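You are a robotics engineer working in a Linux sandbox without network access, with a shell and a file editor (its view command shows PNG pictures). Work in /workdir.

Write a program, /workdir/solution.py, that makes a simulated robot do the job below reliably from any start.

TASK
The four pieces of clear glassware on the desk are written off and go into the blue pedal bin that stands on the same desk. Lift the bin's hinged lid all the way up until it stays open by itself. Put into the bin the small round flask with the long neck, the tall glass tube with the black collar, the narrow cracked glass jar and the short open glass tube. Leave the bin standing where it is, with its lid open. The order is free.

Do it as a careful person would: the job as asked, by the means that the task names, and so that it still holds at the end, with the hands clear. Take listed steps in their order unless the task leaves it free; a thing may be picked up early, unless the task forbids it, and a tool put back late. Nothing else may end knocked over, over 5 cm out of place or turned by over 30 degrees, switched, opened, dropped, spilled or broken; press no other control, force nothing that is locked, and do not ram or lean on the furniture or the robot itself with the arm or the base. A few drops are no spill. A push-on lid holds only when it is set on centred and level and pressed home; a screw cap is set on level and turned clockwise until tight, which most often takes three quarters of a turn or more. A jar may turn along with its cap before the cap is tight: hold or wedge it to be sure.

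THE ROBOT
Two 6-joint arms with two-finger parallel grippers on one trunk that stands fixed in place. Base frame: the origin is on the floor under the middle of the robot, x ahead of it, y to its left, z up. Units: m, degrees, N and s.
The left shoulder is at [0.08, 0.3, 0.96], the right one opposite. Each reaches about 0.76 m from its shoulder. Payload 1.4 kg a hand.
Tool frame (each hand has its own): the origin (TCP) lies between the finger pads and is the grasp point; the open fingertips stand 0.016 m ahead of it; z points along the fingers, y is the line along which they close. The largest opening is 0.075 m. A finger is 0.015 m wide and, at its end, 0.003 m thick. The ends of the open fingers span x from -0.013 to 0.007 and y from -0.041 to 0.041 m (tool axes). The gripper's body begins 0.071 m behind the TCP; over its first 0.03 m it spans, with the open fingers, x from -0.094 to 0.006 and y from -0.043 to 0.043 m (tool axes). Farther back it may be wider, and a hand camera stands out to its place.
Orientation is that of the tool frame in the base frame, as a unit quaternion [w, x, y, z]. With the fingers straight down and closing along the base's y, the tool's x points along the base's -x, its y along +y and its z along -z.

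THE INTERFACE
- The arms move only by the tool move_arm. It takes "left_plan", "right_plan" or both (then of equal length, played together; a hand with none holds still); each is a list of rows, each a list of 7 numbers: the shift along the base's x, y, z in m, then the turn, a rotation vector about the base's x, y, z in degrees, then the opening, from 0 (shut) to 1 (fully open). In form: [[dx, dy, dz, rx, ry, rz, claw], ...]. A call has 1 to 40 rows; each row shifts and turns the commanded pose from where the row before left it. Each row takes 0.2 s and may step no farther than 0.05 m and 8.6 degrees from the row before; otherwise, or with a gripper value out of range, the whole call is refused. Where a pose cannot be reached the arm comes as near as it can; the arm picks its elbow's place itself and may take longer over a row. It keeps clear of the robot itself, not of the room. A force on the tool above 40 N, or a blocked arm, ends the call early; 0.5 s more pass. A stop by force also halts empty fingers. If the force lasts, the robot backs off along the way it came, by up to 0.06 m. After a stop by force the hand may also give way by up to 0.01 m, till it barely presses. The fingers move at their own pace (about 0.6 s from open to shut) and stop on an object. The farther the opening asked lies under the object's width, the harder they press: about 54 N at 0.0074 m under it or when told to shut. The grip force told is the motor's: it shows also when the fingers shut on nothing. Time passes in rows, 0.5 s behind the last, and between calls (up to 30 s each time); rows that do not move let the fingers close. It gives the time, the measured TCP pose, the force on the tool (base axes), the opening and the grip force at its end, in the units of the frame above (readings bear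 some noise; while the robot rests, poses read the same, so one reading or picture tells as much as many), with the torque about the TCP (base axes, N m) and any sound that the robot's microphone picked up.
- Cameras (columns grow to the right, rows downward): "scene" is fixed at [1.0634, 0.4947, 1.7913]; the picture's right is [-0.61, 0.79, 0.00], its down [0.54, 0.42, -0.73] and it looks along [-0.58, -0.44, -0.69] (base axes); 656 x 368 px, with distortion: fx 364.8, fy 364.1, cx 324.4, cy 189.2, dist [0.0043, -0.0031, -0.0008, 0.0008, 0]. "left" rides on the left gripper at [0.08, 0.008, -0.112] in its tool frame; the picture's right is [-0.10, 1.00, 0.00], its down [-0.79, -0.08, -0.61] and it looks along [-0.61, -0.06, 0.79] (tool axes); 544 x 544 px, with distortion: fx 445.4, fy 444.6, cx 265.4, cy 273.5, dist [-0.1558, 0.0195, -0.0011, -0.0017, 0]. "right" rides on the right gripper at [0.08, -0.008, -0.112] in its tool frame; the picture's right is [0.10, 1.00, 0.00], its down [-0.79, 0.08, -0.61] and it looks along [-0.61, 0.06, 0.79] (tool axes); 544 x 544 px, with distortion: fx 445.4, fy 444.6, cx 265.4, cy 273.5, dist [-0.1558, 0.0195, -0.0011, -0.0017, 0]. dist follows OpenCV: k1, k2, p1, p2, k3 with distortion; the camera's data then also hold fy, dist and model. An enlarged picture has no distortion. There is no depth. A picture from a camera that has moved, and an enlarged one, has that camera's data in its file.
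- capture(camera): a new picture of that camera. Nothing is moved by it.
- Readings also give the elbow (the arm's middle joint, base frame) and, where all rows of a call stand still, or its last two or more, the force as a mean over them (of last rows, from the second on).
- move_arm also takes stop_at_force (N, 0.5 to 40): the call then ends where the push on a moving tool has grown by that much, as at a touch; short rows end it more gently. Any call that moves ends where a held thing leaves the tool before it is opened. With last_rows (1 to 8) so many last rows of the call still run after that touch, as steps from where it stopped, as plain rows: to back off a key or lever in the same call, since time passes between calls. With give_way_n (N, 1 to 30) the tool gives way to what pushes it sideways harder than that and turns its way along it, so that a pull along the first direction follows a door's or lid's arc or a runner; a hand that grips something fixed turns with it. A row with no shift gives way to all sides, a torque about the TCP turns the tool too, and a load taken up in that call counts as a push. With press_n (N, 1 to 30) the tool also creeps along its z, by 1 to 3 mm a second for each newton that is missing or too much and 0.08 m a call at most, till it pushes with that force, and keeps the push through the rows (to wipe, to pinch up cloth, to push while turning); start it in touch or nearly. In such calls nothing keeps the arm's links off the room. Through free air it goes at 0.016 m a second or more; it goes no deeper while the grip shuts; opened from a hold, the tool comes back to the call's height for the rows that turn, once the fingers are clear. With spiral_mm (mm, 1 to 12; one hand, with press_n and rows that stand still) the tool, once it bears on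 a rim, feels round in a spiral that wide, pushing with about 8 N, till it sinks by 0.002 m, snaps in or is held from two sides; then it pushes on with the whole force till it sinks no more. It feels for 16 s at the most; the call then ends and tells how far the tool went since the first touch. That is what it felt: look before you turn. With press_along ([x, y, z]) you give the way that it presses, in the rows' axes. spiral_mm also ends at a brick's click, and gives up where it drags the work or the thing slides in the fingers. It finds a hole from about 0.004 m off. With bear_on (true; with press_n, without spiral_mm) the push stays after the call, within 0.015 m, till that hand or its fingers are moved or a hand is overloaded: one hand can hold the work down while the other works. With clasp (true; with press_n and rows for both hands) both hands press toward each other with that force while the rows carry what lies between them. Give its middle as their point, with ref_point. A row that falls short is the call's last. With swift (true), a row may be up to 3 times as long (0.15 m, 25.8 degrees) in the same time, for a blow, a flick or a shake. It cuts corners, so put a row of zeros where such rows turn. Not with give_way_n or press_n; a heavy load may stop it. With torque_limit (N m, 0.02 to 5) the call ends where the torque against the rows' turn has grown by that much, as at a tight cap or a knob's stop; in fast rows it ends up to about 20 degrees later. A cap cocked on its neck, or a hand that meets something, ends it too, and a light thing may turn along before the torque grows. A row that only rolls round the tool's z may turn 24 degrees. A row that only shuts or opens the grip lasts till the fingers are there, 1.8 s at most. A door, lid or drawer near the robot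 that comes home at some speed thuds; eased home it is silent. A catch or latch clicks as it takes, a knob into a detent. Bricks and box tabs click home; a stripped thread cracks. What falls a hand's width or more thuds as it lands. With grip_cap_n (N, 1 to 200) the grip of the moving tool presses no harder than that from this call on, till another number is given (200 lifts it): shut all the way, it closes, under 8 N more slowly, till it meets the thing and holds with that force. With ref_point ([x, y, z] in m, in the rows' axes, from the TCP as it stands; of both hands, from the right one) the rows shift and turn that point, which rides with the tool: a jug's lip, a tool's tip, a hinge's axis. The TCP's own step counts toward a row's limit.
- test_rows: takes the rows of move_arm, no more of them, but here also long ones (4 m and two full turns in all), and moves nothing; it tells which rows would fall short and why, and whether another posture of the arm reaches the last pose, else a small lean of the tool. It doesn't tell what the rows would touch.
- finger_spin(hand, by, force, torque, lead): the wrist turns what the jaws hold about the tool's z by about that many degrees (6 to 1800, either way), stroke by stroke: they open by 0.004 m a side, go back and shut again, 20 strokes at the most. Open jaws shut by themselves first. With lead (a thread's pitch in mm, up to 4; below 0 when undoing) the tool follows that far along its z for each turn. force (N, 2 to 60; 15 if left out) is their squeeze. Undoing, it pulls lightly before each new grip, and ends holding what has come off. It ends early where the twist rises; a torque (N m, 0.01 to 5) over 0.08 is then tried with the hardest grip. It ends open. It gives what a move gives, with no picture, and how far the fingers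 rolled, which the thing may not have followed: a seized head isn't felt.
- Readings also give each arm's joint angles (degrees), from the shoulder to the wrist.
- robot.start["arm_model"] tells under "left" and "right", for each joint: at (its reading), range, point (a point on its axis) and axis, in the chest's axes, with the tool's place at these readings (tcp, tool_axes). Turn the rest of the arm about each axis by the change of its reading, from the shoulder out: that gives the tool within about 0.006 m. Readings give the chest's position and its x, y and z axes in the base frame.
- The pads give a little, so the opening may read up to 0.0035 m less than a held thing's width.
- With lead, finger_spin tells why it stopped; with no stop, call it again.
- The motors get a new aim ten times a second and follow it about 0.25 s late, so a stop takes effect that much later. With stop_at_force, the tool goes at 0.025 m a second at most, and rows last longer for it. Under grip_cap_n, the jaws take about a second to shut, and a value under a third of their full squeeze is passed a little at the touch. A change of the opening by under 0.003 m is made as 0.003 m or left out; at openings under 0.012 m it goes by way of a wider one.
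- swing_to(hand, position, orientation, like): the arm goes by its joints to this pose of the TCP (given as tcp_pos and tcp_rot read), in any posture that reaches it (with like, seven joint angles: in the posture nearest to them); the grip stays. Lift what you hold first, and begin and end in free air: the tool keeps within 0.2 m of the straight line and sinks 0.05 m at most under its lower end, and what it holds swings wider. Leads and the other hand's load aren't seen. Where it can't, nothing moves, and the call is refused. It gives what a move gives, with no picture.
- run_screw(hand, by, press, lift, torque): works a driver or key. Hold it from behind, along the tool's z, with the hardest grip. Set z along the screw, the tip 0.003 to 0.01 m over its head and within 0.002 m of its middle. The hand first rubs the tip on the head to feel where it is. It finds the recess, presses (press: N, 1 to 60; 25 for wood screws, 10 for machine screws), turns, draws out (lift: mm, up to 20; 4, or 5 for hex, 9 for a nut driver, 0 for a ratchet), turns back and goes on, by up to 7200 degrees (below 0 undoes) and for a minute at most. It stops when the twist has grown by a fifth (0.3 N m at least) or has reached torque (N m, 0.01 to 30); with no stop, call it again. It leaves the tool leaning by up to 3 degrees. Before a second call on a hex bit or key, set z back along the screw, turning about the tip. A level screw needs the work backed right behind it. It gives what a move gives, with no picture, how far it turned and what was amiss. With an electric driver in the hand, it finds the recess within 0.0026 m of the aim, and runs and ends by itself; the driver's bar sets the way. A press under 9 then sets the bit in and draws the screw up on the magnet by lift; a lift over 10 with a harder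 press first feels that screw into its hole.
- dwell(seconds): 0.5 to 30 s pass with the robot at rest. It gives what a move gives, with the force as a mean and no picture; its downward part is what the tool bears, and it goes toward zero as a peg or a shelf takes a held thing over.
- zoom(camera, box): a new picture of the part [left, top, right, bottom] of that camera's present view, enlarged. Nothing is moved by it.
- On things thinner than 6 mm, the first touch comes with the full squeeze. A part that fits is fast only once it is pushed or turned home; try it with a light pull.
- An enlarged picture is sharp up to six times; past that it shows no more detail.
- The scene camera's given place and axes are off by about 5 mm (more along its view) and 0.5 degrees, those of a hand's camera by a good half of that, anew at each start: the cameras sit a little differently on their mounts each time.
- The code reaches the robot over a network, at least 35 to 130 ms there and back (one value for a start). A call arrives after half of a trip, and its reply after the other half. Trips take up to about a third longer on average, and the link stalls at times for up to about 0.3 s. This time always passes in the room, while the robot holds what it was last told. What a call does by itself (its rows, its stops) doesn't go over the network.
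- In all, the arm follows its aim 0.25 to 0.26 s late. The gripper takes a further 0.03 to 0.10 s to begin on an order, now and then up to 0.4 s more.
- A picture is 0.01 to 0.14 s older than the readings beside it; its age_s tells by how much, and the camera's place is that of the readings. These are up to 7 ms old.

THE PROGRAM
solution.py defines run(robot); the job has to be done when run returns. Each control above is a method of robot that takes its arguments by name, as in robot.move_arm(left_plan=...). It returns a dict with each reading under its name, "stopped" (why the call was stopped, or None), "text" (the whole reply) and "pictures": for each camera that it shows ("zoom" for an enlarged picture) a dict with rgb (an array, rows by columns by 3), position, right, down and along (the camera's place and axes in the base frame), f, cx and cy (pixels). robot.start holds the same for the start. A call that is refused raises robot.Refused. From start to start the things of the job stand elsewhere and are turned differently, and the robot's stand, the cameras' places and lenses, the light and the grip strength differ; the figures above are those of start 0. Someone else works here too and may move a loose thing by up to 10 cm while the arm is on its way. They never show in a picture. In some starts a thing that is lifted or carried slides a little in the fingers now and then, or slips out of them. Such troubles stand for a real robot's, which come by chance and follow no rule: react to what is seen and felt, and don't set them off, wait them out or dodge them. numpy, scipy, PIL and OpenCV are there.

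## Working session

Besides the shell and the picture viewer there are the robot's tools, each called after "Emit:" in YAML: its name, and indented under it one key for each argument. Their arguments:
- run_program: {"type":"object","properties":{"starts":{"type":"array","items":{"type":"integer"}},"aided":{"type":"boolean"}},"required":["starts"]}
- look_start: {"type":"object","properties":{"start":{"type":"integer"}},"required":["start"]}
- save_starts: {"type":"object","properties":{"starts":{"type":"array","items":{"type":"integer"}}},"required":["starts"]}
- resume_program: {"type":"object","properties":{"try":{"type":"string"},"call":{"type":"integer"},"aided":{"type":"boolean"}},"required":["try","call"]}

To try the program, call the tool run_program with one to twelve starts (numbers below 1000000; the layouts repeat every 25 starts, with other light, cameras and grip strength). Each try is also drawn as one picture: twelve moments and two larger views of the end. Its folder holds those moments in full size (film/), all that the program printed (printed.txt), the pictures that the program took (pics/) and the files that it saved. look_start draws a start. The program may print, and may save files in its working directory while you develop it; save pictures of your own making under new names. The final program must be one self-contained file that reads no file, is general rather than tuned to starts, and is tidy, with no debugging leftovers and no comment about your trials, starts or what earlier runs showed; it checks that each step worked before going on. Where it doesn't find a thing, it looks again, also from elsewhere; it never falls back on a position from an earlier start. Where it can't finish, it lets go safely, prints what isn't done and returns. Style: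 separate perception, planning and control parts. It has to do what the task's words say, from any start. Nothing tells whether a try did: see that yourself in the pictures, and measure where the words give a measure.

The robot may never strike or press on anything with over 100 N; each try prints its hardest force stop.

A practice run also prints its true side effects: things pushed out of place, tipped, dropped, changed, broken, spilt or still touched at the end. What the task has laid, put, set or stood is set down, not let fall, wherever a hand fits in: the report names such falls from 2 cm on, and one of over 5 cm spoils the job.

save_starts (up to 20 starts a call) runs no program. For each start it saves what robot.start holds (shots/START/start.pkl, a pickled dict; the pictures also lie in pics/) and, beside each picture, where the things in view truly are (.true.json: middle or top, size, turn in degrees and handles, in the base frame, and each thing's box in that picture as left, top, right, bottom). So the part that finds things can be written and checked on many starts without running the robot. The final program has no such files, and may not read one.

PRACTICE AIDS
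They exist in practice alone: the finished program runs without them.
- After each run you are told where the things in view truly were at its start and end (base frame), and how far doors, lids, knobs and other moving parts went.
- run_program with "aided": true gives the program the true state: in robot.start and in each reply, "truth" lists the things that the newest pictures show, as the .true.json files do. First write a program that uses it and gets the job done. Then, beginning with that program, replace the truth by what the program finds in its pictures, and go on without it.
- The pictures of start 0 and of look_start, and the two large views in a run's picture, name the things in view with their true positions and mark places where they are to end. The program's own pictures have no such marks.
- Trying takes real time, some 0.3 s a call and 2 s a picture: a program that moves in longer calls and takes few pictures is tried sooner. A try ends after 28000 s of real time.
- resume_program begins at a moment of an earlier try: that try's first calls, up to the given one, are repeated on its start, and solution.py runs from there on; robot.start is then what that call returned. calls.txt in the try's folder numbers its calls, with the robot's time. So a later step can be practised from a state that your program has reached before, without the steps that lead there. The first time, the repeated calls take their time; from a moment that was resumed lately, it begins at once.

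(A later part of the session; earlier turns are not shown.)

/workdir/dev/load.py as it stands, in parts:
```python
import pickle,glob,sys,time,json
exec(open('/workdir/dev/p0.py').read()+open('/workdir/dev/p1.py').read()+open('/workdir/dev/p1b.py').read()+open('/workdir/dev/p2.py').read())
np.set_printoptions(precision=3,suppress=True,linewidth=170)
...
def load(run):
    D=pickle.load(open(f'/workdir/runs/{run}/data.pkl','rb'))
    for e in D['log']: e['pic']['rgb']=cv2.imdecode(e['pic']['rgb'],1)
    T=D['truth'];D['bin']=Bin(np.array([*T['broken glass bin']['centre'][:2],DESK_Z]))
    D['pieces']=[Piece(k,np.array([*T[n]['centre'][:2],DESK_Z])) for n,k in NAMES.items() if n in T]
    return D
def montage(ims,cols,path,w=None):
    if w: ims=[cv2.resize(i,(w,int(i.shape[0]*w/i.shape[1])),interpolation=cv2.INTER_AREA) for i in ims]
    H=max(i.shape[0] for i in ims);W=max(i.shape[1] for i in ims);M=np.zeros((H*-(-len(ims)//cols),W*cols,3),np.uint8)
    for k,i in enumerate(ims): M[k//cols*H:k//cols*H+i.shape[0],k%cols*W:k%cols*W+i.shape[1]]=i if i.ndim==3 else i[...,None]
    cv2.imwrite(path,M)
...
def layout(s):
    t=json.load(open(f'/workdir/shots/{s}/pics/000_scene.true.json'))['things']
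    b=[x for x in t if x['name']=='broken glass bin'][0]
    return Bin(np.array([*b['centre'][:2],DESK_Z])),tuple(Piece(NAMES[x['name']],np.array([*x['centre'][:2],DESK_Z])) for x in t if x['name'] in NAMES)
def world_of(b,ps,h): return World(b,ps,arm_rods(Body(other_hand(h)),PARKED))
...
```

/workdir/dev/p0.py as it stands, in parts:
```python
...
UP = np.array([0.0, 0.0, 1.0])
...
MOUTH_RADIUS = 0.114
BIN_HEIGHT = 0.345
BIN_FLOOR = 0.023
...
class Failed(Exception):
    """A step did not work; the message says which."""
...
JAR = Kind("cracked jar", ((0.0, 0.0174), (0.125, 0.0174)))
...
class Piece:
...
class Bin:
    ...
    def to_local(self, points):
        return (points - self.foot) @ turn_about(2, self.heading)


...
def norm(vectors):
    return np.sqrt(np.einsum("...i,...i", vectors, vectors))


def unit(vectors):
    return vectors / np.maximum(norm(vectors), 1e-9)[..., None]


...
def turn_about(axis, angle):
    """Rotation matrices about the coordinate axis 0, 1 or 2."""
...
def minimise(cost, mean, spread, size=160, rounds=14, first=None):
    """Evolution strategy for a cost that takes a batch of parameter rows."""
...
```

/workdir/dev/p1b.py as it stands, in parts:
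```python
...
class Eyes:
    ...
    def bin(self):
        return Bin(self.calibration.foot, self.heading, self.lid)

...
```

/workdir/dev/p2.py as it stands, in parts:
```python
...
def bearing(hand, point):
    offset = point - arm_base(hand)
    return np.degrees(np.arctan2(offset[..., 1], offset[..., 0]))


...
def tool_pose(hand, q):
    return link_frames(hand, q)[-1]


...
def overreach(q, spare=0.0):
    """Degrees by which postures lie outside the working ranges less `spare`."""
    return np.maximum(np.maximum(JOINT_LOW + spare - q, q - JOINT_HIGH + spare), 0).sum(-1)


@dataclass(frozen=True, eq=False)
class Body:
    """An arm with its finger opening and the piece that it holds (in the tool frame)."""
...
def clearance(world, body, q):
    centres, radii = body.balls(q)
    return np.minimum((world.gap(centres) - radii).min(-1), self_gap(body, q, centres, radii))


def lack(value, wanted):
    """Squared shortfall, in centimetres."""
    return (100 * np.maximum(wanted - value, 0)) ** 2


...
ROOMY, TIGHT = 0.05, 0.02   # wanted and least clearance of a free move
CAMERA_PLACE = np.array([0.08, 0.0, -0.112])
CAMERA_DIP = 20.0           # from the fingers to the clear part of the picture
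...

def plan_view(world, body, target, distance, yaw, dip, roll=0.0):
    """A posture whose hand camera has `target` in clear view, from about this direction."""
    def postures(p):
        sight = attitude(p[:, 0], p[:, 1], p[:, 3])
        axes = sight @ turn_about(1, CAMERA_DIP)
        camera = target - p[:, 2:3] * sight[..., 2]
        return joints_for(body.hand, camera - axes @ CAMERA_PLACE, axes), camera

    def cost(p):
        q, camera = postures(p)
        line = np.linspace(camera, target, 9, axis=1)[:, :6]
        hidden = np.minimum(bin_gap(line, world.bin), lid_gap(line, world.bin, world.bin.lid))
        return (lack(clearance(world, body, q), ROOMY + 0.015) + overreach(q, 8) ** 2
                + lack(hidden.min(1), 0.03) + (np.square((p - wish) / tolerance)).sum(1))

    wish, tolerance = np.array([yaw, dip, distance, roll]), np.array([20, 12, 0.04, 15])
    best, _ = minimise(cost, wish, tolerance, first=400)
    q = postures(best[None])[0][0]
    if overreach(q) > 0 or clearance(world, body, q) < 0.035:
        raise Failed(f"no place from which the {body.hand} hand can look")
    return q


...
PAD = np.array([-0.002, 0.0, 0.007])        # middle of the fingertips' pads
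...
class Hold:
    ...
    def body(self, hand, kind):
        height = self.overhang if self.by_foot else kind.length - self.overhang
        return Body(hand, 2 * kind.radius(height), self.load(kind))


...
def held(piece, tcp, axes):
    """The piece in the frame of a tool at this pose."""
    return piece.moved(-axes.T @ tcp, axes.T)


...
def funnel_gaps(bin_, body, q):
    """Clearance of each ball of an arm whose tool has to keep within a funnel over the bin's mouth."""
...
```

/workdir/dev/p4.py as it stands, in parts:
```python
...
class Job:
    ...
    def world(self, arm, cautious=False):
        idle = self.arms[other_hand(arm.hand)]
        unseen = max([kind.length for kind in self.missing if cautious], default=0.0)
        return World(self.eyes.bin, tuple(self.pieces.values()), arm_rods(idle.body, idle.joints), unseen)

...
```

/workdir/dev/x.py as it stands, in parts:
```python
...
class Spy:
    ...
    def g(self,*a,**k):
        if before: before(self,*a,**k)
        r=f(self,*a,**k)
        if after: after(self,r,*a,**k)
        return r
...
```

View /workdir/runs/019_start10/film.png

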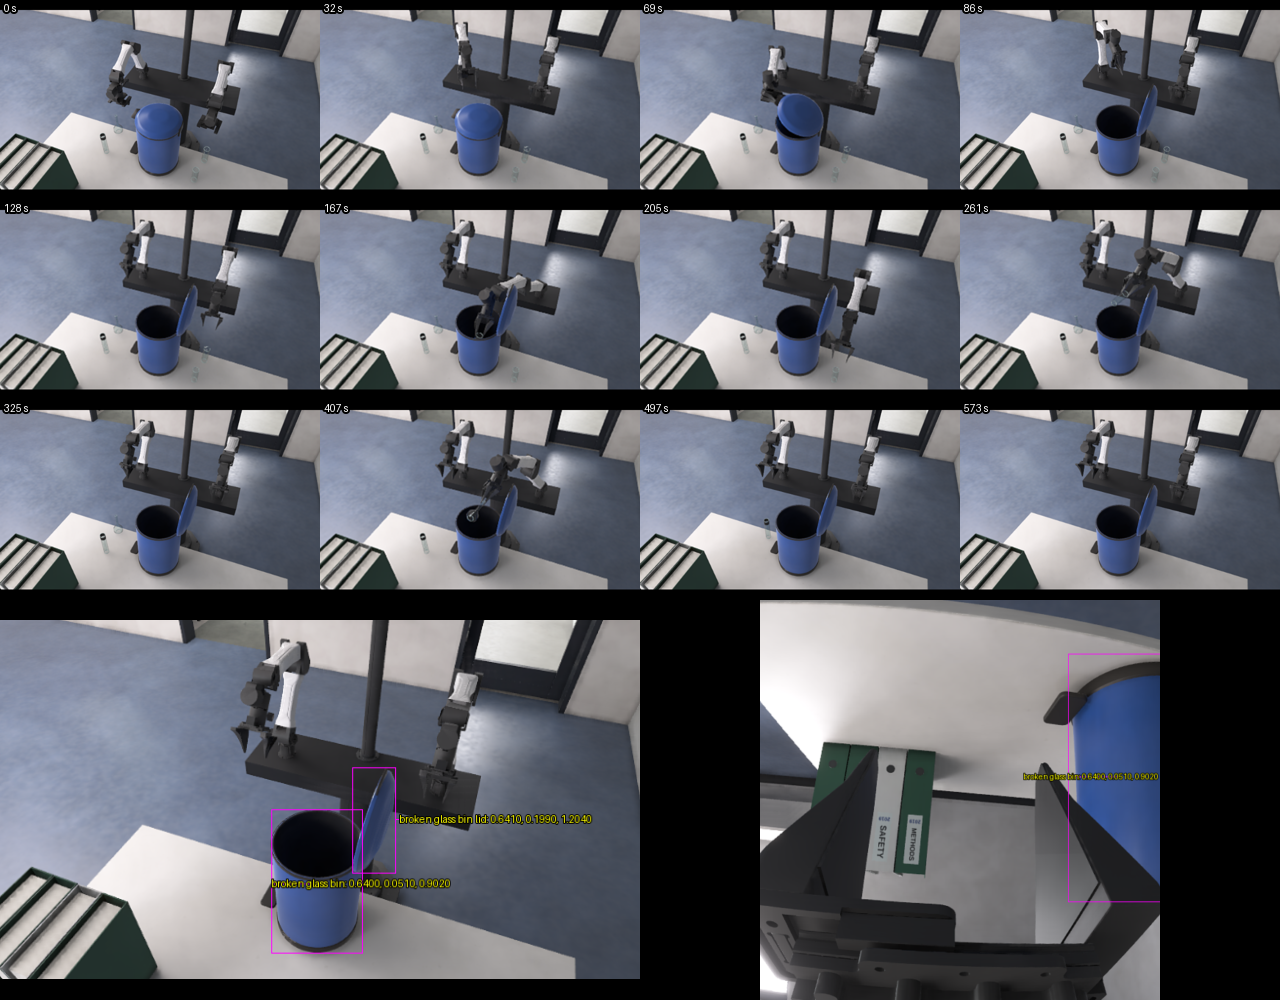

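```bash
cd /workdir && grep -v "fit#\|slide err\|watch" runs/019_start0/printed.txt | cut -c1-230; sed -n 1,12p runs/019_start0/calls.txt | cut -c1-200; ls runs/019_start0/film
```

```text
   found [('sh', 0.52), ('cr', 0.52), ('fl', 0.5), ('ta', 0.47), ('cr', 0.33), ('sh', 0.3), ('ta', 0.28)] missing []
   bin l blue True (34, 34, 38) [ 0.  -0.1 -0.1 -0.5 -0.  -0.1] [593, 151, 730]
   bin l blue True (35, 35, 38) [ 0.   0.  -0.2 -0.3 -0.   0. ] [593, 151, 730]
   bin l blue True (30, 30, 38) [ 0.1  0.1 -0.3 -0.2  0.1 -0. ] [592, 150, 730]
   bin r blue True (34, 34, 37) [ 0.1 -0.3 -0.3 -0.9 -0.3 -0.2] [593, 152, 729]
   bin r blue True (36, 36, 37) [ 0.7 -0.  -0.2 -1.4  0.5  0. ] [594, 154, 730]
   bin r blue True (34, 34, 38) [ 0.8  0.1 -0.1 -1.8  0.2  0.1] [594, 155, 730]
LID left call 21 t 91
   shut 0.0 31.5 fric [0.21 0.33 0.43 0.28 0.36 0.17] [-0.04  0.06 -0.03 -0.   -0.03  0.03]
ROUTE short tube left Hold(slant=10.0, overhang=0.018, by_foot=False) None call 37 t 193
   bin l shade True (59, 38, 63) [ 0.8  0.5 -0.3 -0.2  0.1 -0.2] [593, 156, 729]
   bin l shade True (51, 50, 55) [ 0.6  0.4 -0.4 -0.2 -0.  -0.2] [593, 156, 729]
   shut 0.0353 25.5 fric [0.23 0.51 0.26 0.33 0.21 0.3 ] [-0.03 -0.09  0.14 -0.34 -0.06  0.02]
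   load open 35.3 26.1 over 22 top [-3, -1, -21] slant 9 side -0
   load open 35.3 25.4 over 20 top [-4, -1, -20] slant 10 side -0
Trouble: the left arm stopped: stopped in row 5 (left hand): the arm was blocked; the commanded pose is now the measured one
   load open 35.0 31.6 over 18 top [-4, 0, -17] slant 10 side -0
   load open 34.2 26.7 over 20 top [-3, -1, -20] slant 9 side -0
   LOW short h 18 plan 14 miss [6, -2, 15] gap [62 43 61] [7, 7, 9] q [-18.  60.  41.  68.   9. 113.] F [7.6, -2.0, 5.1] err [4, 8, 0] tilt 15
ROUTE cracked jar left Hold(slant=45.0, overhang=0.018, by_foot=False) None call 99 t 512
   shut 0.035 25.3 fric [0.16 0.4  0.67 0.1  0.22 0.31] [-0.16 -0.07  0.48 -0.83 -0.27 -0.21]
Trouble: the left arm stopped: stopped in row 5 (left hand): the held thing left the tool; the commanded pose is now the measured one
Trouble: the cracked jar has slipped out
   found [('cr', 0.51), ('cr', 0.23), ('cr', 0.21), ('cr', 0.21), ('cr', 0.2), ('cr', 0.19), ('cr', 0.16)] missing []
ROUTE cracked jar left Hold(slant=45.0, overhang=0.018, by_foot=False) None call 117 t 571
   shut 0.0345 31.2 fric [0.16 0.62 0.55 0.3  0.22 0.2 ] [-0.12 -0.02  0.3  -0.63 -0.16 -0.03]
   load open 34.5 32.0 over 19 top [-13, -1, -13] slant 45 side -0
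   load open 33.5 26.1 over 19 top [-11, -2, -16] slant 49 side 0
   LOW crack h 16 plan 11 miss [7, -2, 15] gap [62 61 23] [7, 8, 10] q [-15.  60.  41.  52.  25.  51.] F [9.2, -1.3, 5.6] err [-1, 8, 0] tilt 15
ROUTE flask left Hold(slant=75.0, overhang=0.032, by_foot=False) None call 158 t 742
   shut 0.0153 25.3 fric [0.25 0.85 0.89 0.61 0.35 0.21] [-0.07  0.12  0.26 -0.69 -0.11  0.11]
   load open 15.3 26.0 over 31 top [-30, -1, -7] slant 76 side -0
   load open 15.3 25.0 over 30 top [-29, -1, -7] slant 75 side -0
   LOW flask h 125 plan 8 miss [11, -1, 19] gap [52 43 51] [16, 21, 24] q [-14.  52.  35.  52.  32.  54.] F [-0.6, 0.6, 3.7] err [5, 5, -3] tilt 32
Trouble: the flask does not go down into the bin
   load open 15.3 25.6 over 30 top [-30, -1, -7] slant 74 side -0
   load open 14.7 29.0 over 31 top [-31, -1, -6] slant 75 side -0
   LOW flask h 125 plan 8 miss [9, 0, 20] gap [52 43 51] [16, 19, 24] q [-14.  52.  34.  53.  33.  55.] F [-3.2, -0.5, 0.6] err [6, 5, -1] tilt 32
Trouble: the flask does not go down into the bin
   load open 13.5 30.5 over 29 top [-29, -1, -4] slant 72 side -0
   load open 13.5 30.6 over 28 top [-27, 0, -7] slant 72 side 1
   LOW flask h 127 plan 5 miss [11, -3, 24] gap [52 51  2] [15, 21, 22] q [-15.  51.  35.  50.  29.  50.] F [-0.2, -0.9, 2.4] err [3, 11, 1] tilt 29
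Trouble: the flask does not go down into the bin
   load open 13.5 30.8 over 27 top [-27, -1, -3] slant 70 side -1
   load open 13.5 30.8 over 26 top [-26, 0, -6] slant 70 side 1
   LOW flask h 126 plan 4 miss [10, -1, 23] gap [52 45 43] [16, 20, 22] q [-15.  52.  33.  51.  28.  50.] F [3.9, -1.1, 4.6] err [3, 11, -1] tilt 28
Trouble: the flask does not go down into the bin
   load open 13.5 31.5 over 26 top [-26, -2, -4] slant 69 side -1
   load open 13.4 30.8 over 22 top [-23, -2, -2] slant 68 side -1
   LOW flask h 3 plan 2 miss [7, -1, 12] gap [62 61 23] [12, 14, 14] q [-15.  59.  42.  46.  23.  39.] F [6.2, -1.7, 3.9] err [5, 4, 1] tilt 29
ROUTE tall tube with the collar right Hold(slant=60.0, overhang=0.032, by_foot=False) [ 0.538 -0.119  0.729] call 265 t 1317
   shut 0.0315 26.0 fric [0.15 0.61 0.53 0.6  0.25 0.13] [ 0.12  0.14  0.17 -0.15  0.09  0.01]
   load open 31.4 26.1 over 15 top [-9, -1, -14] slant 58 side -1
   load open 31.4 25.7 over 14 top [-8, 0, -15] slant 58 side -0
   LOW tall  h -2 plan 4 miss [5, 3, 9] gap [38 43 37] [-176, -170, -169] q [ 21.  25. 116. -22.   1.   0.] F [-0.7, -0.8, 4.0] err [9, 9, -2] tilt 2
ROUTE tall tube with the collar left Hold(slant=45.0, overhang=0.032, by_foot=False) None call 291 t 1402
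   shut 0.0299 26.2 fric [0.16 0.84 0.47 0.48 0.23 0.26] [ 0.23 -0.05  0.42 -0.87  0.1   0.29]
   load open 29.9 25.6 over 36 top [-25, -1, -26] slant 45 side 0
   load open 29.9 25.9 over 36 top [-24, -1, -26] slant 41 side -0
   LOW tall  h 0 plan 1 miss [2, -1, 13] gap [43 62 61] [12, 12, 14] q [-15.  60.  39.  48. -19. -30.] F [-7.2, 2.8, 4.4] err [8, 7, -2] tilt 4
{'short tube': 0.019, 'cracked jar': 0.016, 'flask': 0.004, 'tall tube with the collar': 0.0} 93.49009161230673
calls 333 {'move_arm': 1349, 'capture': 102, 'zoom': 14} cpu 119 t 1581
1 2.3 s move_arm
2 4.5 s move_arm
3 4.7 s capture
4 5.0 s zoom
5 6.2 s zoom
6 6.9 s zoom
7 7.8 s zoom
8 11.6 s move_arm
9 11.7 s capture
10 16.2 s move_arm
11 16.3 s capture
12 23.0 s move_arm
00_0s.png
01_48s.png
02_73s.png
03_115s.png
04_156s.png
05_223s.png
06_265s.png
07_358s.png
08_448s.png
09_598s.png
10_674s.png
11_718s.png
```

```bash
cd /workdir && cat > dev/t.py <<'E'
exec(open('/workdir/dev/load.py').read())
import itertools
b=Bin(np.array([0.64,0.051,0.73]),0,94.)
for gap in (0.006,0.002,-0.002,-0.005):
  for sgn in (1,-1):
    def cost(p):
        q=p[:,:6];g=funnel_gaps(b,Body('left',0.035),q)
        tcp,ax=tool_pose('left',q);pad=tcp+ax@PAD
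        return 1000*(pad[:,2]-0.753-0.103)+300*lack(g,gap).sum(1)+overreach(q)**2*10
    best=min((minimise(cost,[-23,65,28,45,sgn*20,sgn*r],[3,3,3,5,10,20],size=300,rounds=60) for r in (30,70,110)),key=lambda x:x[1])
    q=best[0];g=funnel_gaps(b,Body('left',0.035),q);k=np.argsort(g)[:4];tcp,ax=tool_pose('left',q)
    print(gap,sgn,round(best[1],1),q.round(),k,(g[k]*1e3).round(),'down in tool',(-ax[2]).round(2),'pad',b.to_local(tcp+ax@PAD))
E
python3 dev/t.py; ls runs/019_start10/pics | wc -l; ls runs/019_start10/pics | tail -50 | tr '\n' ' '
```

```text
0.006 1 90.1 [-24.  67.  22.  42.  22.  38.] [46 43 23 38] [ 6.  6.  6. 10.] down in tool [ 0.75 -0.27  0.61] pad [ 0.014 -0.063  0.216]
0.006 -1 90.1 [-22.  67.  22.  42. -22. -38.] [46 43 22 38] [ 6.  6.  6. 10.] down in tool [0.75 0.27 0.61] pad [0.055 0.033 0.216]
0.002 1 79.6 [-24.  67.  22.  45.  23.  43.] [46 43 23 38] [2. 2. 2. 7.] down in tool [ 0.71 -0.3   0.64] pad [ 0.006 -0.06   0.205]
0.002 -1 79.6 [-22.  67.  22.  45. -23. -43.] [46 43 22 38] [2. 2. 2. 7.] down in tool [0.71 0.3  0.64] pad [0.048 0.037 0.205]
-0.002 1 66.8 [-24.  69.  22.  41.  17.  29.] [46 45 43 44] [-2. -2. -2.  5.] down in tool [ 0.75 -0.19  0.64] pad [ 0.019 -0.052  0.192]
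-0.002 -1 66.8 [-23.  69.  22.  41. -17. -29.] [46 45 43 44] [-2. -2. -2.  5.] down in tool [0.75 0.19 0.64] pad [0.051 0.022 0.192]
-0.005 1 56.5 [-24.  69.  22.  45.  20.  38.] [46 45 43 44] [-5. -5. -5.  3.] down in tool [ 0.7  -0.23  0.67] pad [ 0.007 -0.053  0.182]
-0.005 -1 56.5 [-22.  69.  22.  45. -20. -38.] [46 45 43 44] [-5. -5. -5.  3.] down in tool [0.7  0.23 0.67] pad [0.043 0.031 0.182]
158
202_left.json 202_left.png 205_left.json 205_left.png 208_left.json 208_left.png 210_left.json 210_left.png 231_left.json 231_left.png 238_scene.json 238_scene.png 241_right.json 241_right.png 243_right.json 243_right.png 245_right.json 245_right.png 247_right.json 247_right.png 249_right.json 249_right.png 251_right.json 251_right.png 253_right.json 253_right.png 257_right.json 257_right.png 259_right.json 259_right.png 264_right.json 264_right.png 271_scene.json 271_scene.png 274_left.json 274_left.png 276_left.json 276_left.png 278_left.json 278_left.png 280_left.json 280_left.png 283_left.json 283_left.png 286_left.json 286_left.png 306_left.json 306_left.png 312_scene.json 312_scene.png 
```

```bash
cd /workdir && ls runs/019_start10/pics/*.png | xargs -n1 basename | tr '\n' ' '; echo; ls runs/019_start0/pics/*.png | xargs -n1 basename | tr '\n' ' '; python3 - <<'E'
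import cv2,glob,numpy as np
out=[]
for r in ('019_start10','019_start0'):
    for f in sorted(glob.glob(f'/workdir/runs/{r}/pics/*_left.png')):
        im=cv2.imread(f)
        if (im[:400].max(2)<60).mean()>0.35: out.append((f,im));print(f,(im[:400].max(2)<60).mean().round(2))
E
```

```text
000_left.png 000_right.png 000_scene.png 003_scene.png 004_zoom.png 005_zoom.png 006_zoom.png 007_zoom.png 010_left.png 012_left.png 015_left.png 019_right.png 021_right.png 024_right.png 034_scene.png 038_scene.png 042_right.png 043_scene.png 045_scene.png 048_left.png 051_left.png 055_left.png 057_left.png 059_left.png 062_left.png 065_left.png 068_left.png 088_left.png 095_scene.png 098_left.png 101_left.png 103_left.png 105_left.png 107_left.png 111_left.png 113_left.png 134_left.png 136_left.png 155_left.png 162_scene.png 165_right.png 167_right.png 169_right.png 171_right.png 173_right.png 177_right.png 179_right.png 182_right.png 189_scene.png 192_left.png 194_left.png 196_left.png 198_left.png 200_left.png 202_left.png 205_left.png 208_left.png 210_left.png 231_left.png 238_scene.png 241_right.png 243_right.png 245_right.png 247_right.png 249_right.png 251_right.png 253_right.png 257_right.png 259_right.png 264_right.png 271_scene.png 274_left.png 276_left.png 278_left.png 280_left.png 283_left.png 286_left.png 306_left.png 312_scene.png 
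000_left.png 000_right.png 000_scene.png 003_scene.png 004_zoom.png 005_zoom.png 006_zoom.png 007_zoom.png 010_left.png 012_left.png 015_left.png 019_right.png 021_right.png 024_right.png 036_scene.png 040_scene.png 044_left.png 045_scene.png 047_scene.png 050_left.png 053_left.png 057_left.png 059_left.png 061_left.png 064_left.png 067_left.png 070_left.png 090_left.png 093_left.png 114_left.png 122_scene.png 125_left.png 127_left.png 129_left.png 132_left.png 137_scene.png 138_zoom.png 139_zoom.png 140_zoom.png 141_zoom.png 144_left.png 146_left.png 148_left.png 151_left.png 153_left.png 156_left.png 158_left.png 179_left.png 186_scene.png 189_left.png 191_left.png 193_left.png 195_left.png 199_left.png 201_left.png 214_left.png 218_left.png 220_left.png 233_left.png 236_left.png 239_left.png 251_left.png 255_left.png 257_left.png 270_left.png 273_left.png 275_left.png 295_left.png 302_scene.png 305_right.png 307_right.png 309_right.png 311_right.png 314_right.png 316_right.png 321_right.png 329_scene.png 332_left.png 334_left.png 336_left.png 338_left.png 340_left.png 343_left.png 345_left.png 366_left.png 373_scene.png /workdir/runs/019_start10/pics/051_left.png 0.47
/workdir/runs/019_start10/pics/088_left.png 0.9
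/workdir/runs/019_start10/pics/155_left.png 0.91
/workdir/runs/019_start10/pics/231_left.png 0.93
/workdir/runs/019_start10/pics/306_left.png 0.92
/workdir/runs/019_start0/pics/053_left.png 0.53
/workdir/runs/019_start0/pics/070_left.png 0.4
/workdir/runs/019_start0/pics/093_left.png 0.6
/workdir/runs/019_start0/pics/114_left.png 0.96
/workdir/runs/019_start0/pics/179_left.png 0.92
/workdir/runs/019_start0/pics/214_left.png 0.94
/workdir/runs/019_start0/pics/233_left.png 0.97
/workdir/runs/019_start0/pics/251_left.png 0.92
/workdir/runs/019_start0/pics/270_left.png 0.94
/workdir/runs/019_start0/pics/295_left.png 0.97
/workdir/runs/019_start0/pics/366_left.png 0.92
```

```bash
cd /workdir && python3 - <<'E'
exec(open('/workdir/dev/load.py').read())
fs=[f'runs/019_start10/pics/{n}_left.png' for n in ('136','155','210','231','286','306')]+[f'runs/019_start0/pics/{n}_left.png' for n in ('179','201','214','295','345','366')]
ims=[(255*(cv2.imread(f)/255.)**0.55).astype(np.uint8) for f in fs]
montage(ims,4,'m.png',400)
E
```

```text
(no output)
```

View /workdir/m.png

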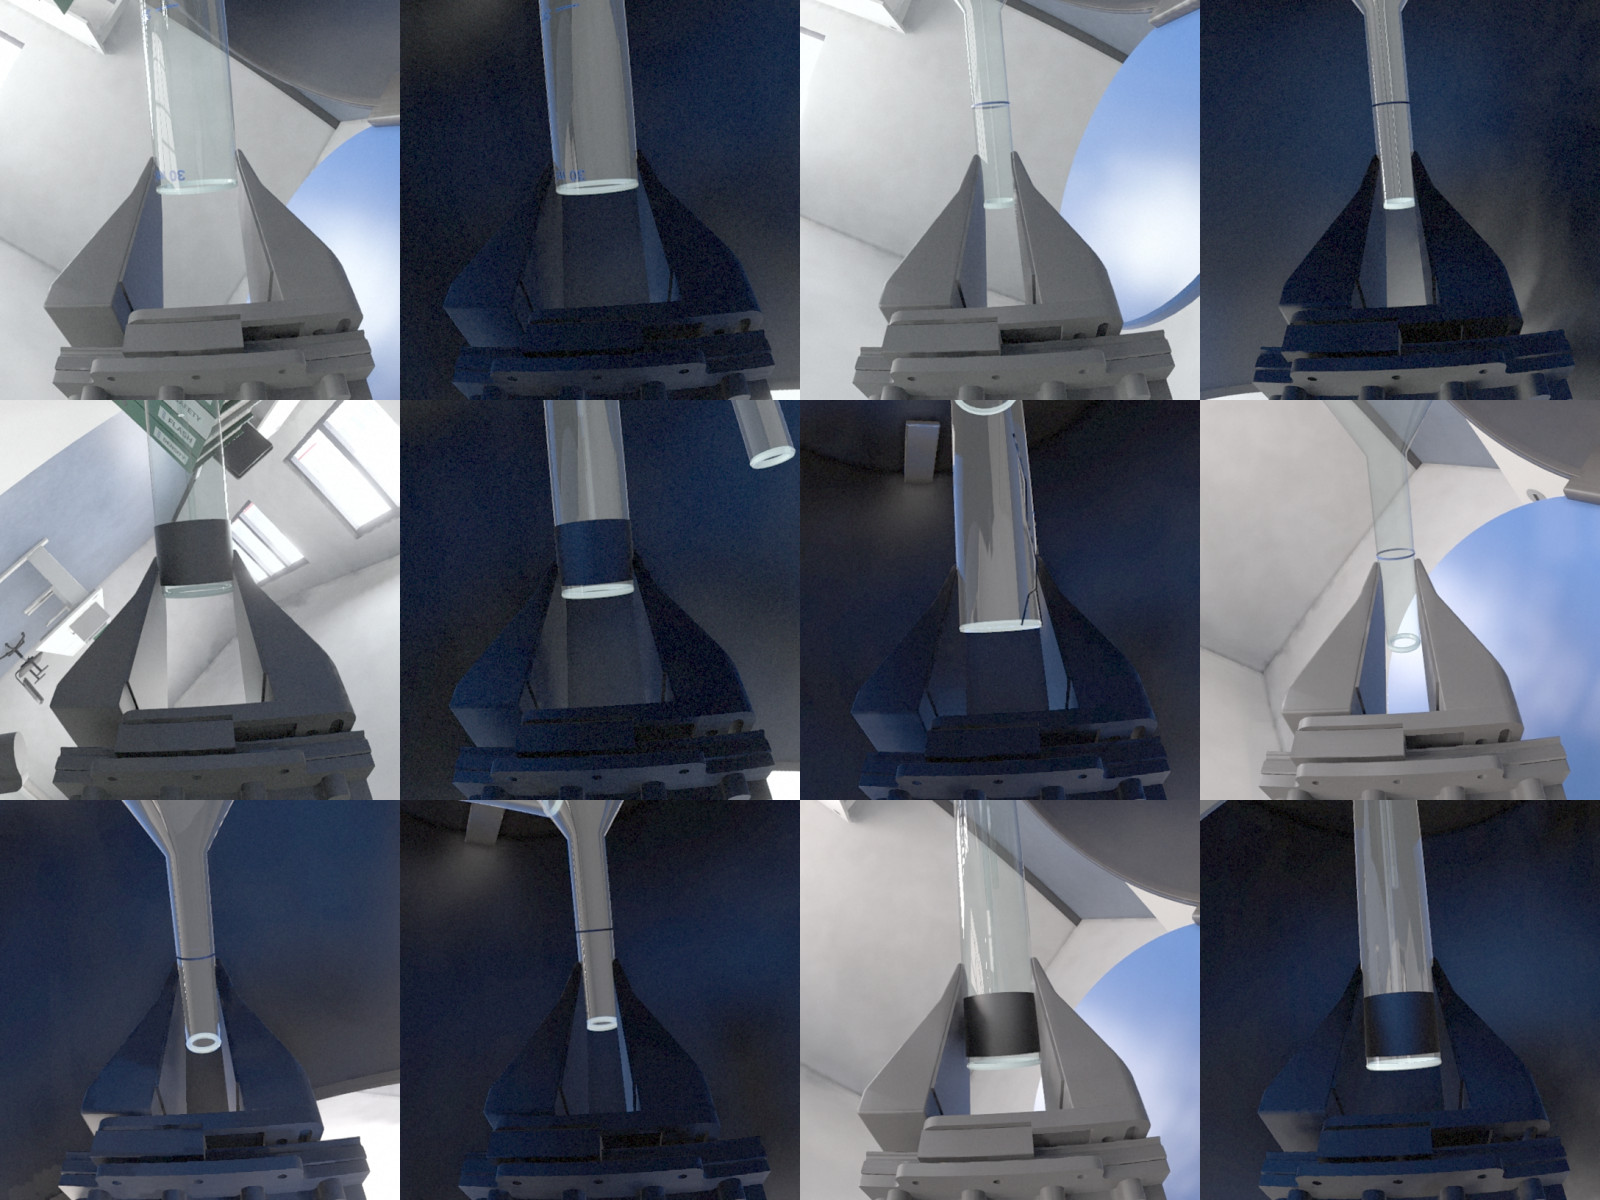

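```bash
cd /workdir && python3 - <<'E'
exec(open('/workdir/dev/load.py').read())
fs=[f'runs/019_start10/pics/{n}_left.png' for n in ('048','051')]+[f'runs/019_start0/pics/{n}_left.png' for n in ('050','053','093','114')]
ims=[(255*(cv2.imread(f)/255.)**0.55).astype(np.uint8) for f in fs]
montage(ims,3,'m.png',420)
E
sed -n 70,100p runs/019_start0/calls.txt | tr '\n' ';'; sed -n 92,120p runs/019_start10/calls.txt | tr '\n' ';'
```

```text
70 187.0 s move_arm;71 193.2 s move_arm;72 193.3 s capture;73 200.2 s move_arm;74 200.4 s capture;75 205.1 s move_arm;76 207.2 s move_arm;77 209.1 s move_arm;78 211.0 s move_arm;79 212.7 s move_arm;80 214.3 s move_arm;81 215.9 s move_arm;82 217.6 s move_arm;83 219.2 s move_arm;84 221.0 s move_arm;85 222.7 s move_arm;86 224.1 s move_arm;87 225.7 s move_arm;88 227.3 s move_arm;89 229.1 s move_arm;90 230.5 s move_arm;91 231.8 s move_arm;92 233.0 s move_arm;93 233.1 s capture;94 234.6 s move_arm;95 235.8 s move_arm;96 237.0 s move_arm;97 243.7 s move_arm;98 250.2 s move_arm;99 250.4 s capture;100 254.0 s move_arm;92 226.4 s move_arm;93 226.5 s capture;94 230.1 s move_arm;95 231.9 s move_arm;96 233.8 s move_arm;97 235.6 s move_arm;98 237.4 s move_arm;99 239.2 s move_arm;100 240.9 s move_arm;101 242.7 s move_arm;102 244.1 s move_arm;103 245.7 s move_arm;104 247.3 s move_arm;105 248.9 s move_arm;106 250.3 s move_arm;107 252.4 s move_arm;108 253.3 s move_arm;109 261.4 s move_arm;110 266.6 s move_arm;111 266.8 s capture;112 274.2 s move_arm;113 274.3 s capture;114 282.2 s move_arm;115 284.2 s move_arm;116 286.0 s move_arm;117 287.9 s move_arm;118 289.9 s move_arm;119 291.7 s move_arm;120 293.5 s move_arm;
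```

View /workdir/m.png

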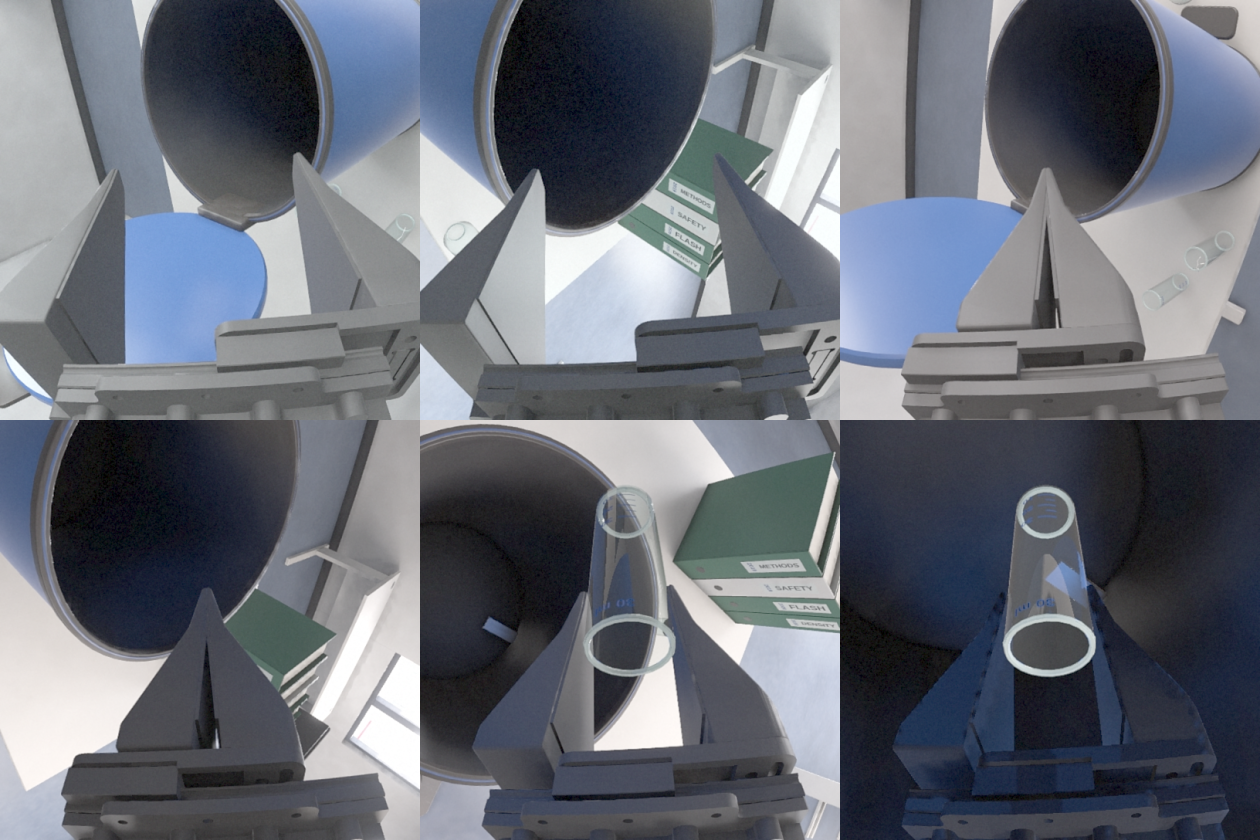

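```bash
cd /workdir && cp -r dev tmp/dev_019 && python3 - <<'E'
import re
s=open('dev/p2.py').read()
s=s.replace('''def plan_view(world, body, target, distance, yaw, dip, roll=0.0):''','''def plan_view(world, body, target, distance, yaw, dip, roll=0.0, room=0.065):''')
s=s.replace('lack(clearance(world, body, q), ROOMY + 0.015) + overreach(q, 8) ** 2','lack(clearance(world, body, q), room) + overreach(q, 8) ** 2')
s=s.replace('clearance(world, body, q) < 0.035:','clearance(world, body, q) < 0.55 * room:')
open('dev/p2.py','w').write(s)
E
cat > dev/t.py <<'E'
exec(open('/workdir/dev/load.py').read())
for s,h in ((10,'left'),(3,'left'),(3,'right'),(4,'left'),(0,'left'),(16,'right'),(8,'right'),(2,'right')):
    b,ps=layout(s);b=replace(b,lid=94.);w=world_of(b,ps,h);body=Body(h,0.)
    fl=b.foot+BIN_FLOOR*UP
    for roll in (-100,100,0):
        try:q=plan_view(w,body,fl,0.42,bearing(h,fl),85,roll,0.04)
        except Failed: print(s,h,roll,'-');continue
        tcp,ax=tool_pose(h,q);c=b.to_local(tcp+ax@CAMERA_PLACE)
        print(s,h,roll,q.round(),'cl %.0f'%(1e3*clearance(w,body,q)),'cam r %.0f over %.0f'%(1e3*np.hypot(*c[:2]),1e3*(c[2]-BIN_HEIGHT)),'tcp',(1e3*(b.to_local(tcp)-BIN_HEIGHT*UP)).round())
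E
python3 dev/t.py
```

```text
10 left -100 [ -2.  11. 104.  32.  32. -83.] cl 64 cam r 273 over 40 tcp [-169.  110.  -70.]
10 left 100 [-45.  11. 104.  33. -32.  83.] cl 64 cam r 273 over 43 tcp [-197.   48.  -67.]
10 left 0 [-23.   7.  93.  51.   0.   0.] cl 62 cam r 373 over -6 tcp [-228.   98.  -64.]
3 left -100 [ -6.   7. 108.  33.  33. -80.] cl 64 cam r 273 over 40 tcp [-155.  129.  -70.]
3 left 100 [-52.   7. 109.  33. -33.  80.] cl 63 cam r 273 over 38 tcp [-189.   68.  -71.]
3 left 0 [-30.   2.  98.  50.  -0.  -0.] cl 45 cam r 373 over -7 tcp [-216.  122.  -64.]
3 right -100 [ 53.   7. 109.  33.  34. -80.] cl 64 cam r 273 over 39 tcp [-191.  -65.  -71.]
3 right 100 [  5.  10. 105.  37. -35.  76.] cl 64 cam r 273 over 41 tcp [-150. -136.  -69.]
3 right 0 [29.  2. 98. 51. -0. -0.] cl 81 cam r 373 over -6 tcp [-216. -123.  -64.]
4 left -100 [ -1.   3. 113.  34.  34. -79.] cl 64 cam r 273 over 40 tcp [-164.  117.  -70.]
4 left 100 [-50.   3. 112.  35. -34.  78.] cl 64 cam r 273 over 42 tcp [-195.   52.  -68.]
4 left 0 [-25.  -3. 103.  51.   0.   0.] cl 56 cam r 373 over -6 tcp [-224.  106.  -64.]
0 left -100 [ 12.  -3. 118.  37.  36. -74.] cl 64 cam r 273 over 40 tcp [-180.   91.  -70.]
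0 left 100 [-44.  -3. 118.  37. -36.  74.] cl 63 cam r 273 over 40 tcp [-201.   17.  -70.]
0 left 0 [-16.  17.  69.  76.  -0.  -1.] cl 28 cam r 291 over 53 tcp [-174.   47.  -29.]
16 right -100 [ 49.   2. 114.  33.  33. -80.] cl 64 cam r 273 over 40 tcp [-194.  -55.  -70.]
16 right 100 [  1.   2. 114.  33. -34.  79.] cl 64 cam r 273 over 40 tcp [-165. -116.  -70.]
16 right 0 [25. 26. 60. 76.  0. -3.] cl 24 cam r 290 over 42 tcp [-160.  -79.  -39.]
8 right -100 [ 43.  -3. 118.  37.  35. -75.] cl 64 cam r 273 over 42 tcp [-201.  -20.  -68.]
8 right 100 [-12.  -3. 118.  37. -36.  74.] cl 64 cam r 273 over 42 tcp [-181.  -90.  -68.]
8 right 0 [15. 18. 69. 76. -1. -2.] cl 27 cam r 290 over 53 tcp [-172.  -53.  -29.]
2 right -100 [ 36.  -5. 120.  40.  37. -70.] cl 64 cam r 273 over 41 tcp [-200.   22.  -69.]
2 right 100 [-24.  -7. 122.  38. -36.  74.] cl 64 cam r 273 over 41 tcp [-195.  -53.  -69.]
2 right 0 [ 6. 14. 73. 76.  0.  0.] cl 28 cam r 289 over 57 tcp [-179.  -16.  -26.]
```

```bash
cd /workdir && cp tmp/dev_019/p2.py dev/p2.py && python3 - <<'E'
s=open('dev/p2.py').read()
s=s.replace('''@dataclass(frozen=True, eq=False)
class LidStroke:''','''def plan_peek(world, body):
    """A posture whose hand camera stands over the open bin and looks at its floor."""
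    def cost(q):
        tcp, axes = tool_pose(body.hand, q)
        camera = world.bin.to_local(tcp + axes @ CAMERA_PLACE)
        floor = held(Piece(JAR, world.bin.foot + BIN_FLOOR * UP), tcp[0], axes[0])
        sight = unit(world.bin.foot + BIN_FLOOR * UP - tcp - axes @ CAMERA_PLACE)
        right, down, along = np.moveaxis(np.einsum("...i,...ij", sight, axes @ turn_about(1, -CAMERA_DIP - 2)), -1, 0)[[1, 0, 2]]
        return (lack(clearance(world, body, q), 0.04) + overreach(q, 3) ** 2
                + lack(MOUTH_RADIUS - norm(camera[:, :2]), 0.03) / 2 + lack(0.5, camera[:, 2]) * 0 + lack(0.5 - camera[:, 2], 0.0) / 9
                + np.square(down / 0.05) + np.square(right / 0.16) + lack(along, 0.0))

    seeds = [[bearing(body.hand, world.bin.foot), 35, 45, 70, 0, roll] for roll in (-100, 100)]
    q, _ = min((minimise(cost, seed, [5, 8, 10, 8, 15, 10], first=400) for seed in seeds), key=lambda pair: pair[1])
    if overreach(q) > 0 or clearance(world, body, q) < 0.022:
        raise Failed(f"the {body.hand} camera does not get over the bin")
    return q


@dataclass(frozen=True, eq=False)
class LidStroke:''')
open('dev/p2.py','w').write(s)
E
cat > dev/t.py <<'E'
exec(open('/workdir/dev/load.py').read())
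for s,h in ((10,'left'),(3,'left'),(3,'right'),(4,'left'),(0,'left'),(16,'right'),(8,'right'),(2,'right')):
    b,ps=layout(s);b=replace(b,lid=94.);w=world_of(b,ps,h);body=Body(h,0.)
    fl=b.foot+BIN_FLOOR*UP
    for roll in (0,1):
        t=time.time()
        try:q=plan_peek(w,body)
        except Failed: print(s,h,roll,'-');continue
        tcp,ax=tool_pose(h,q);c=b.to_local(tcp+ax@CAMERA_PLACE);d=unit(fl-tcp-ax@CAMERA_PLACE)@ax
        print(s,h,q.round(),'cl %.0f'%(1e3*clearance(w,body,q)),'cam r %.0f over %.0f'%(1e3*np.hypot(*c[:2]),1e3*(c[2]-BIN_HEIGHT)),'tcp',(1e3*(b.to_local(tcp)-BIN_HEIGHT*UP)).round(),'e %.0f az %.0f'%(np.degrees(np.arctan2(-d[0],d[2])),np.degrees(d[1])),round(time.time()-t,2))
E
python3 dev/t.py
```

```text
10 left [-35.  46.  25.  73. -15. 112.] cl 35 cam r 103 over 155 tcp [-71.  -9.  34.] e 22 az -16 0.24
10 left [-36.  46.  25.  74. -16. 112.] cl 33 cam r 102 over 154 tcp [-73. -11.  32.] e 22 az -16 0.19
3 left [-42.  44.  25.  81. -18. 112.] cl 35 cam r 96 over 160 tcp [-72.   7.  32.] e 22 az -11 0.16
3 left [-42.  44.  25.  81. -17. 112.] cl 35 cam r 96 over 159 tcp [-72.   7.  32.] e 22 az -11 0.17
3 right [ 17.  45.  25.  81. -18. 112.] cl 34 cam r 95 over 159 tcp [-42. -59.  32.] e 22 az -11 0.16
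3 right [ 17.  44.  25.  81. -18. 112.] cl 36 cam r 96 over 160 tcp [-42. -59.  33.] e 22 az -11 0.17
4 left [-38.  39.  34.  81. -18. 112.] cl 37 cam r 90 over 163 tcp [-69.   6.  33.] e 22 az -8 0.18
4 left [-38.  39.  34.  81. -18. 112.] cl 37 cam r 89 over 162 tcp [-70.   5.  33.] e 22 az -8 0.21
0 left [-29.  30.  47.  81. -19. 112.] cl 38 cam r 86 over 164 tcp [-71.   5.  32.] e 22 az -4 0.23
0 left [-28.  30.  47.  81. -18. 112.] cl 38 cam r 85 over 163 tcp [-69.   5.  32.] e 22 az -5 0.2
16 right [  38.   39.   34.   81.   18. -112.] cl 37 cam r 89 over 162 tcp [-70.  -4.  33.] e 22 az 8 0.16
16 right [  38.   39.   34.   81.   18. -112.] cl 37 cam r 89 over 163 tcp [-71.  -4.  33.] e 22 az 8 0.16
8 right [  3.  30.  47.  81. -19. 112.] cl 38 cam r 85 over 164 tcp [-62. -34.  33.] e 22 az -5 0.16
8 right [  3.  30.  47.  81. -19. 112.] cl 38 cam r 86 over 164 tcp [-62. -33.  33.] e 22 az -5 0.16
2 right [ -7.  25.  53.  81. -18. 112.] cl 38 cam r 85 over 163 tcp [-69. -14.  31.] e 22 az -3 0.16
2 right [ -6.  26.  52.  81. -17. 112.] cl 38 cam r 85 over 162 tcp [-67. -12.  31.] e 22 az -3 0.16
```

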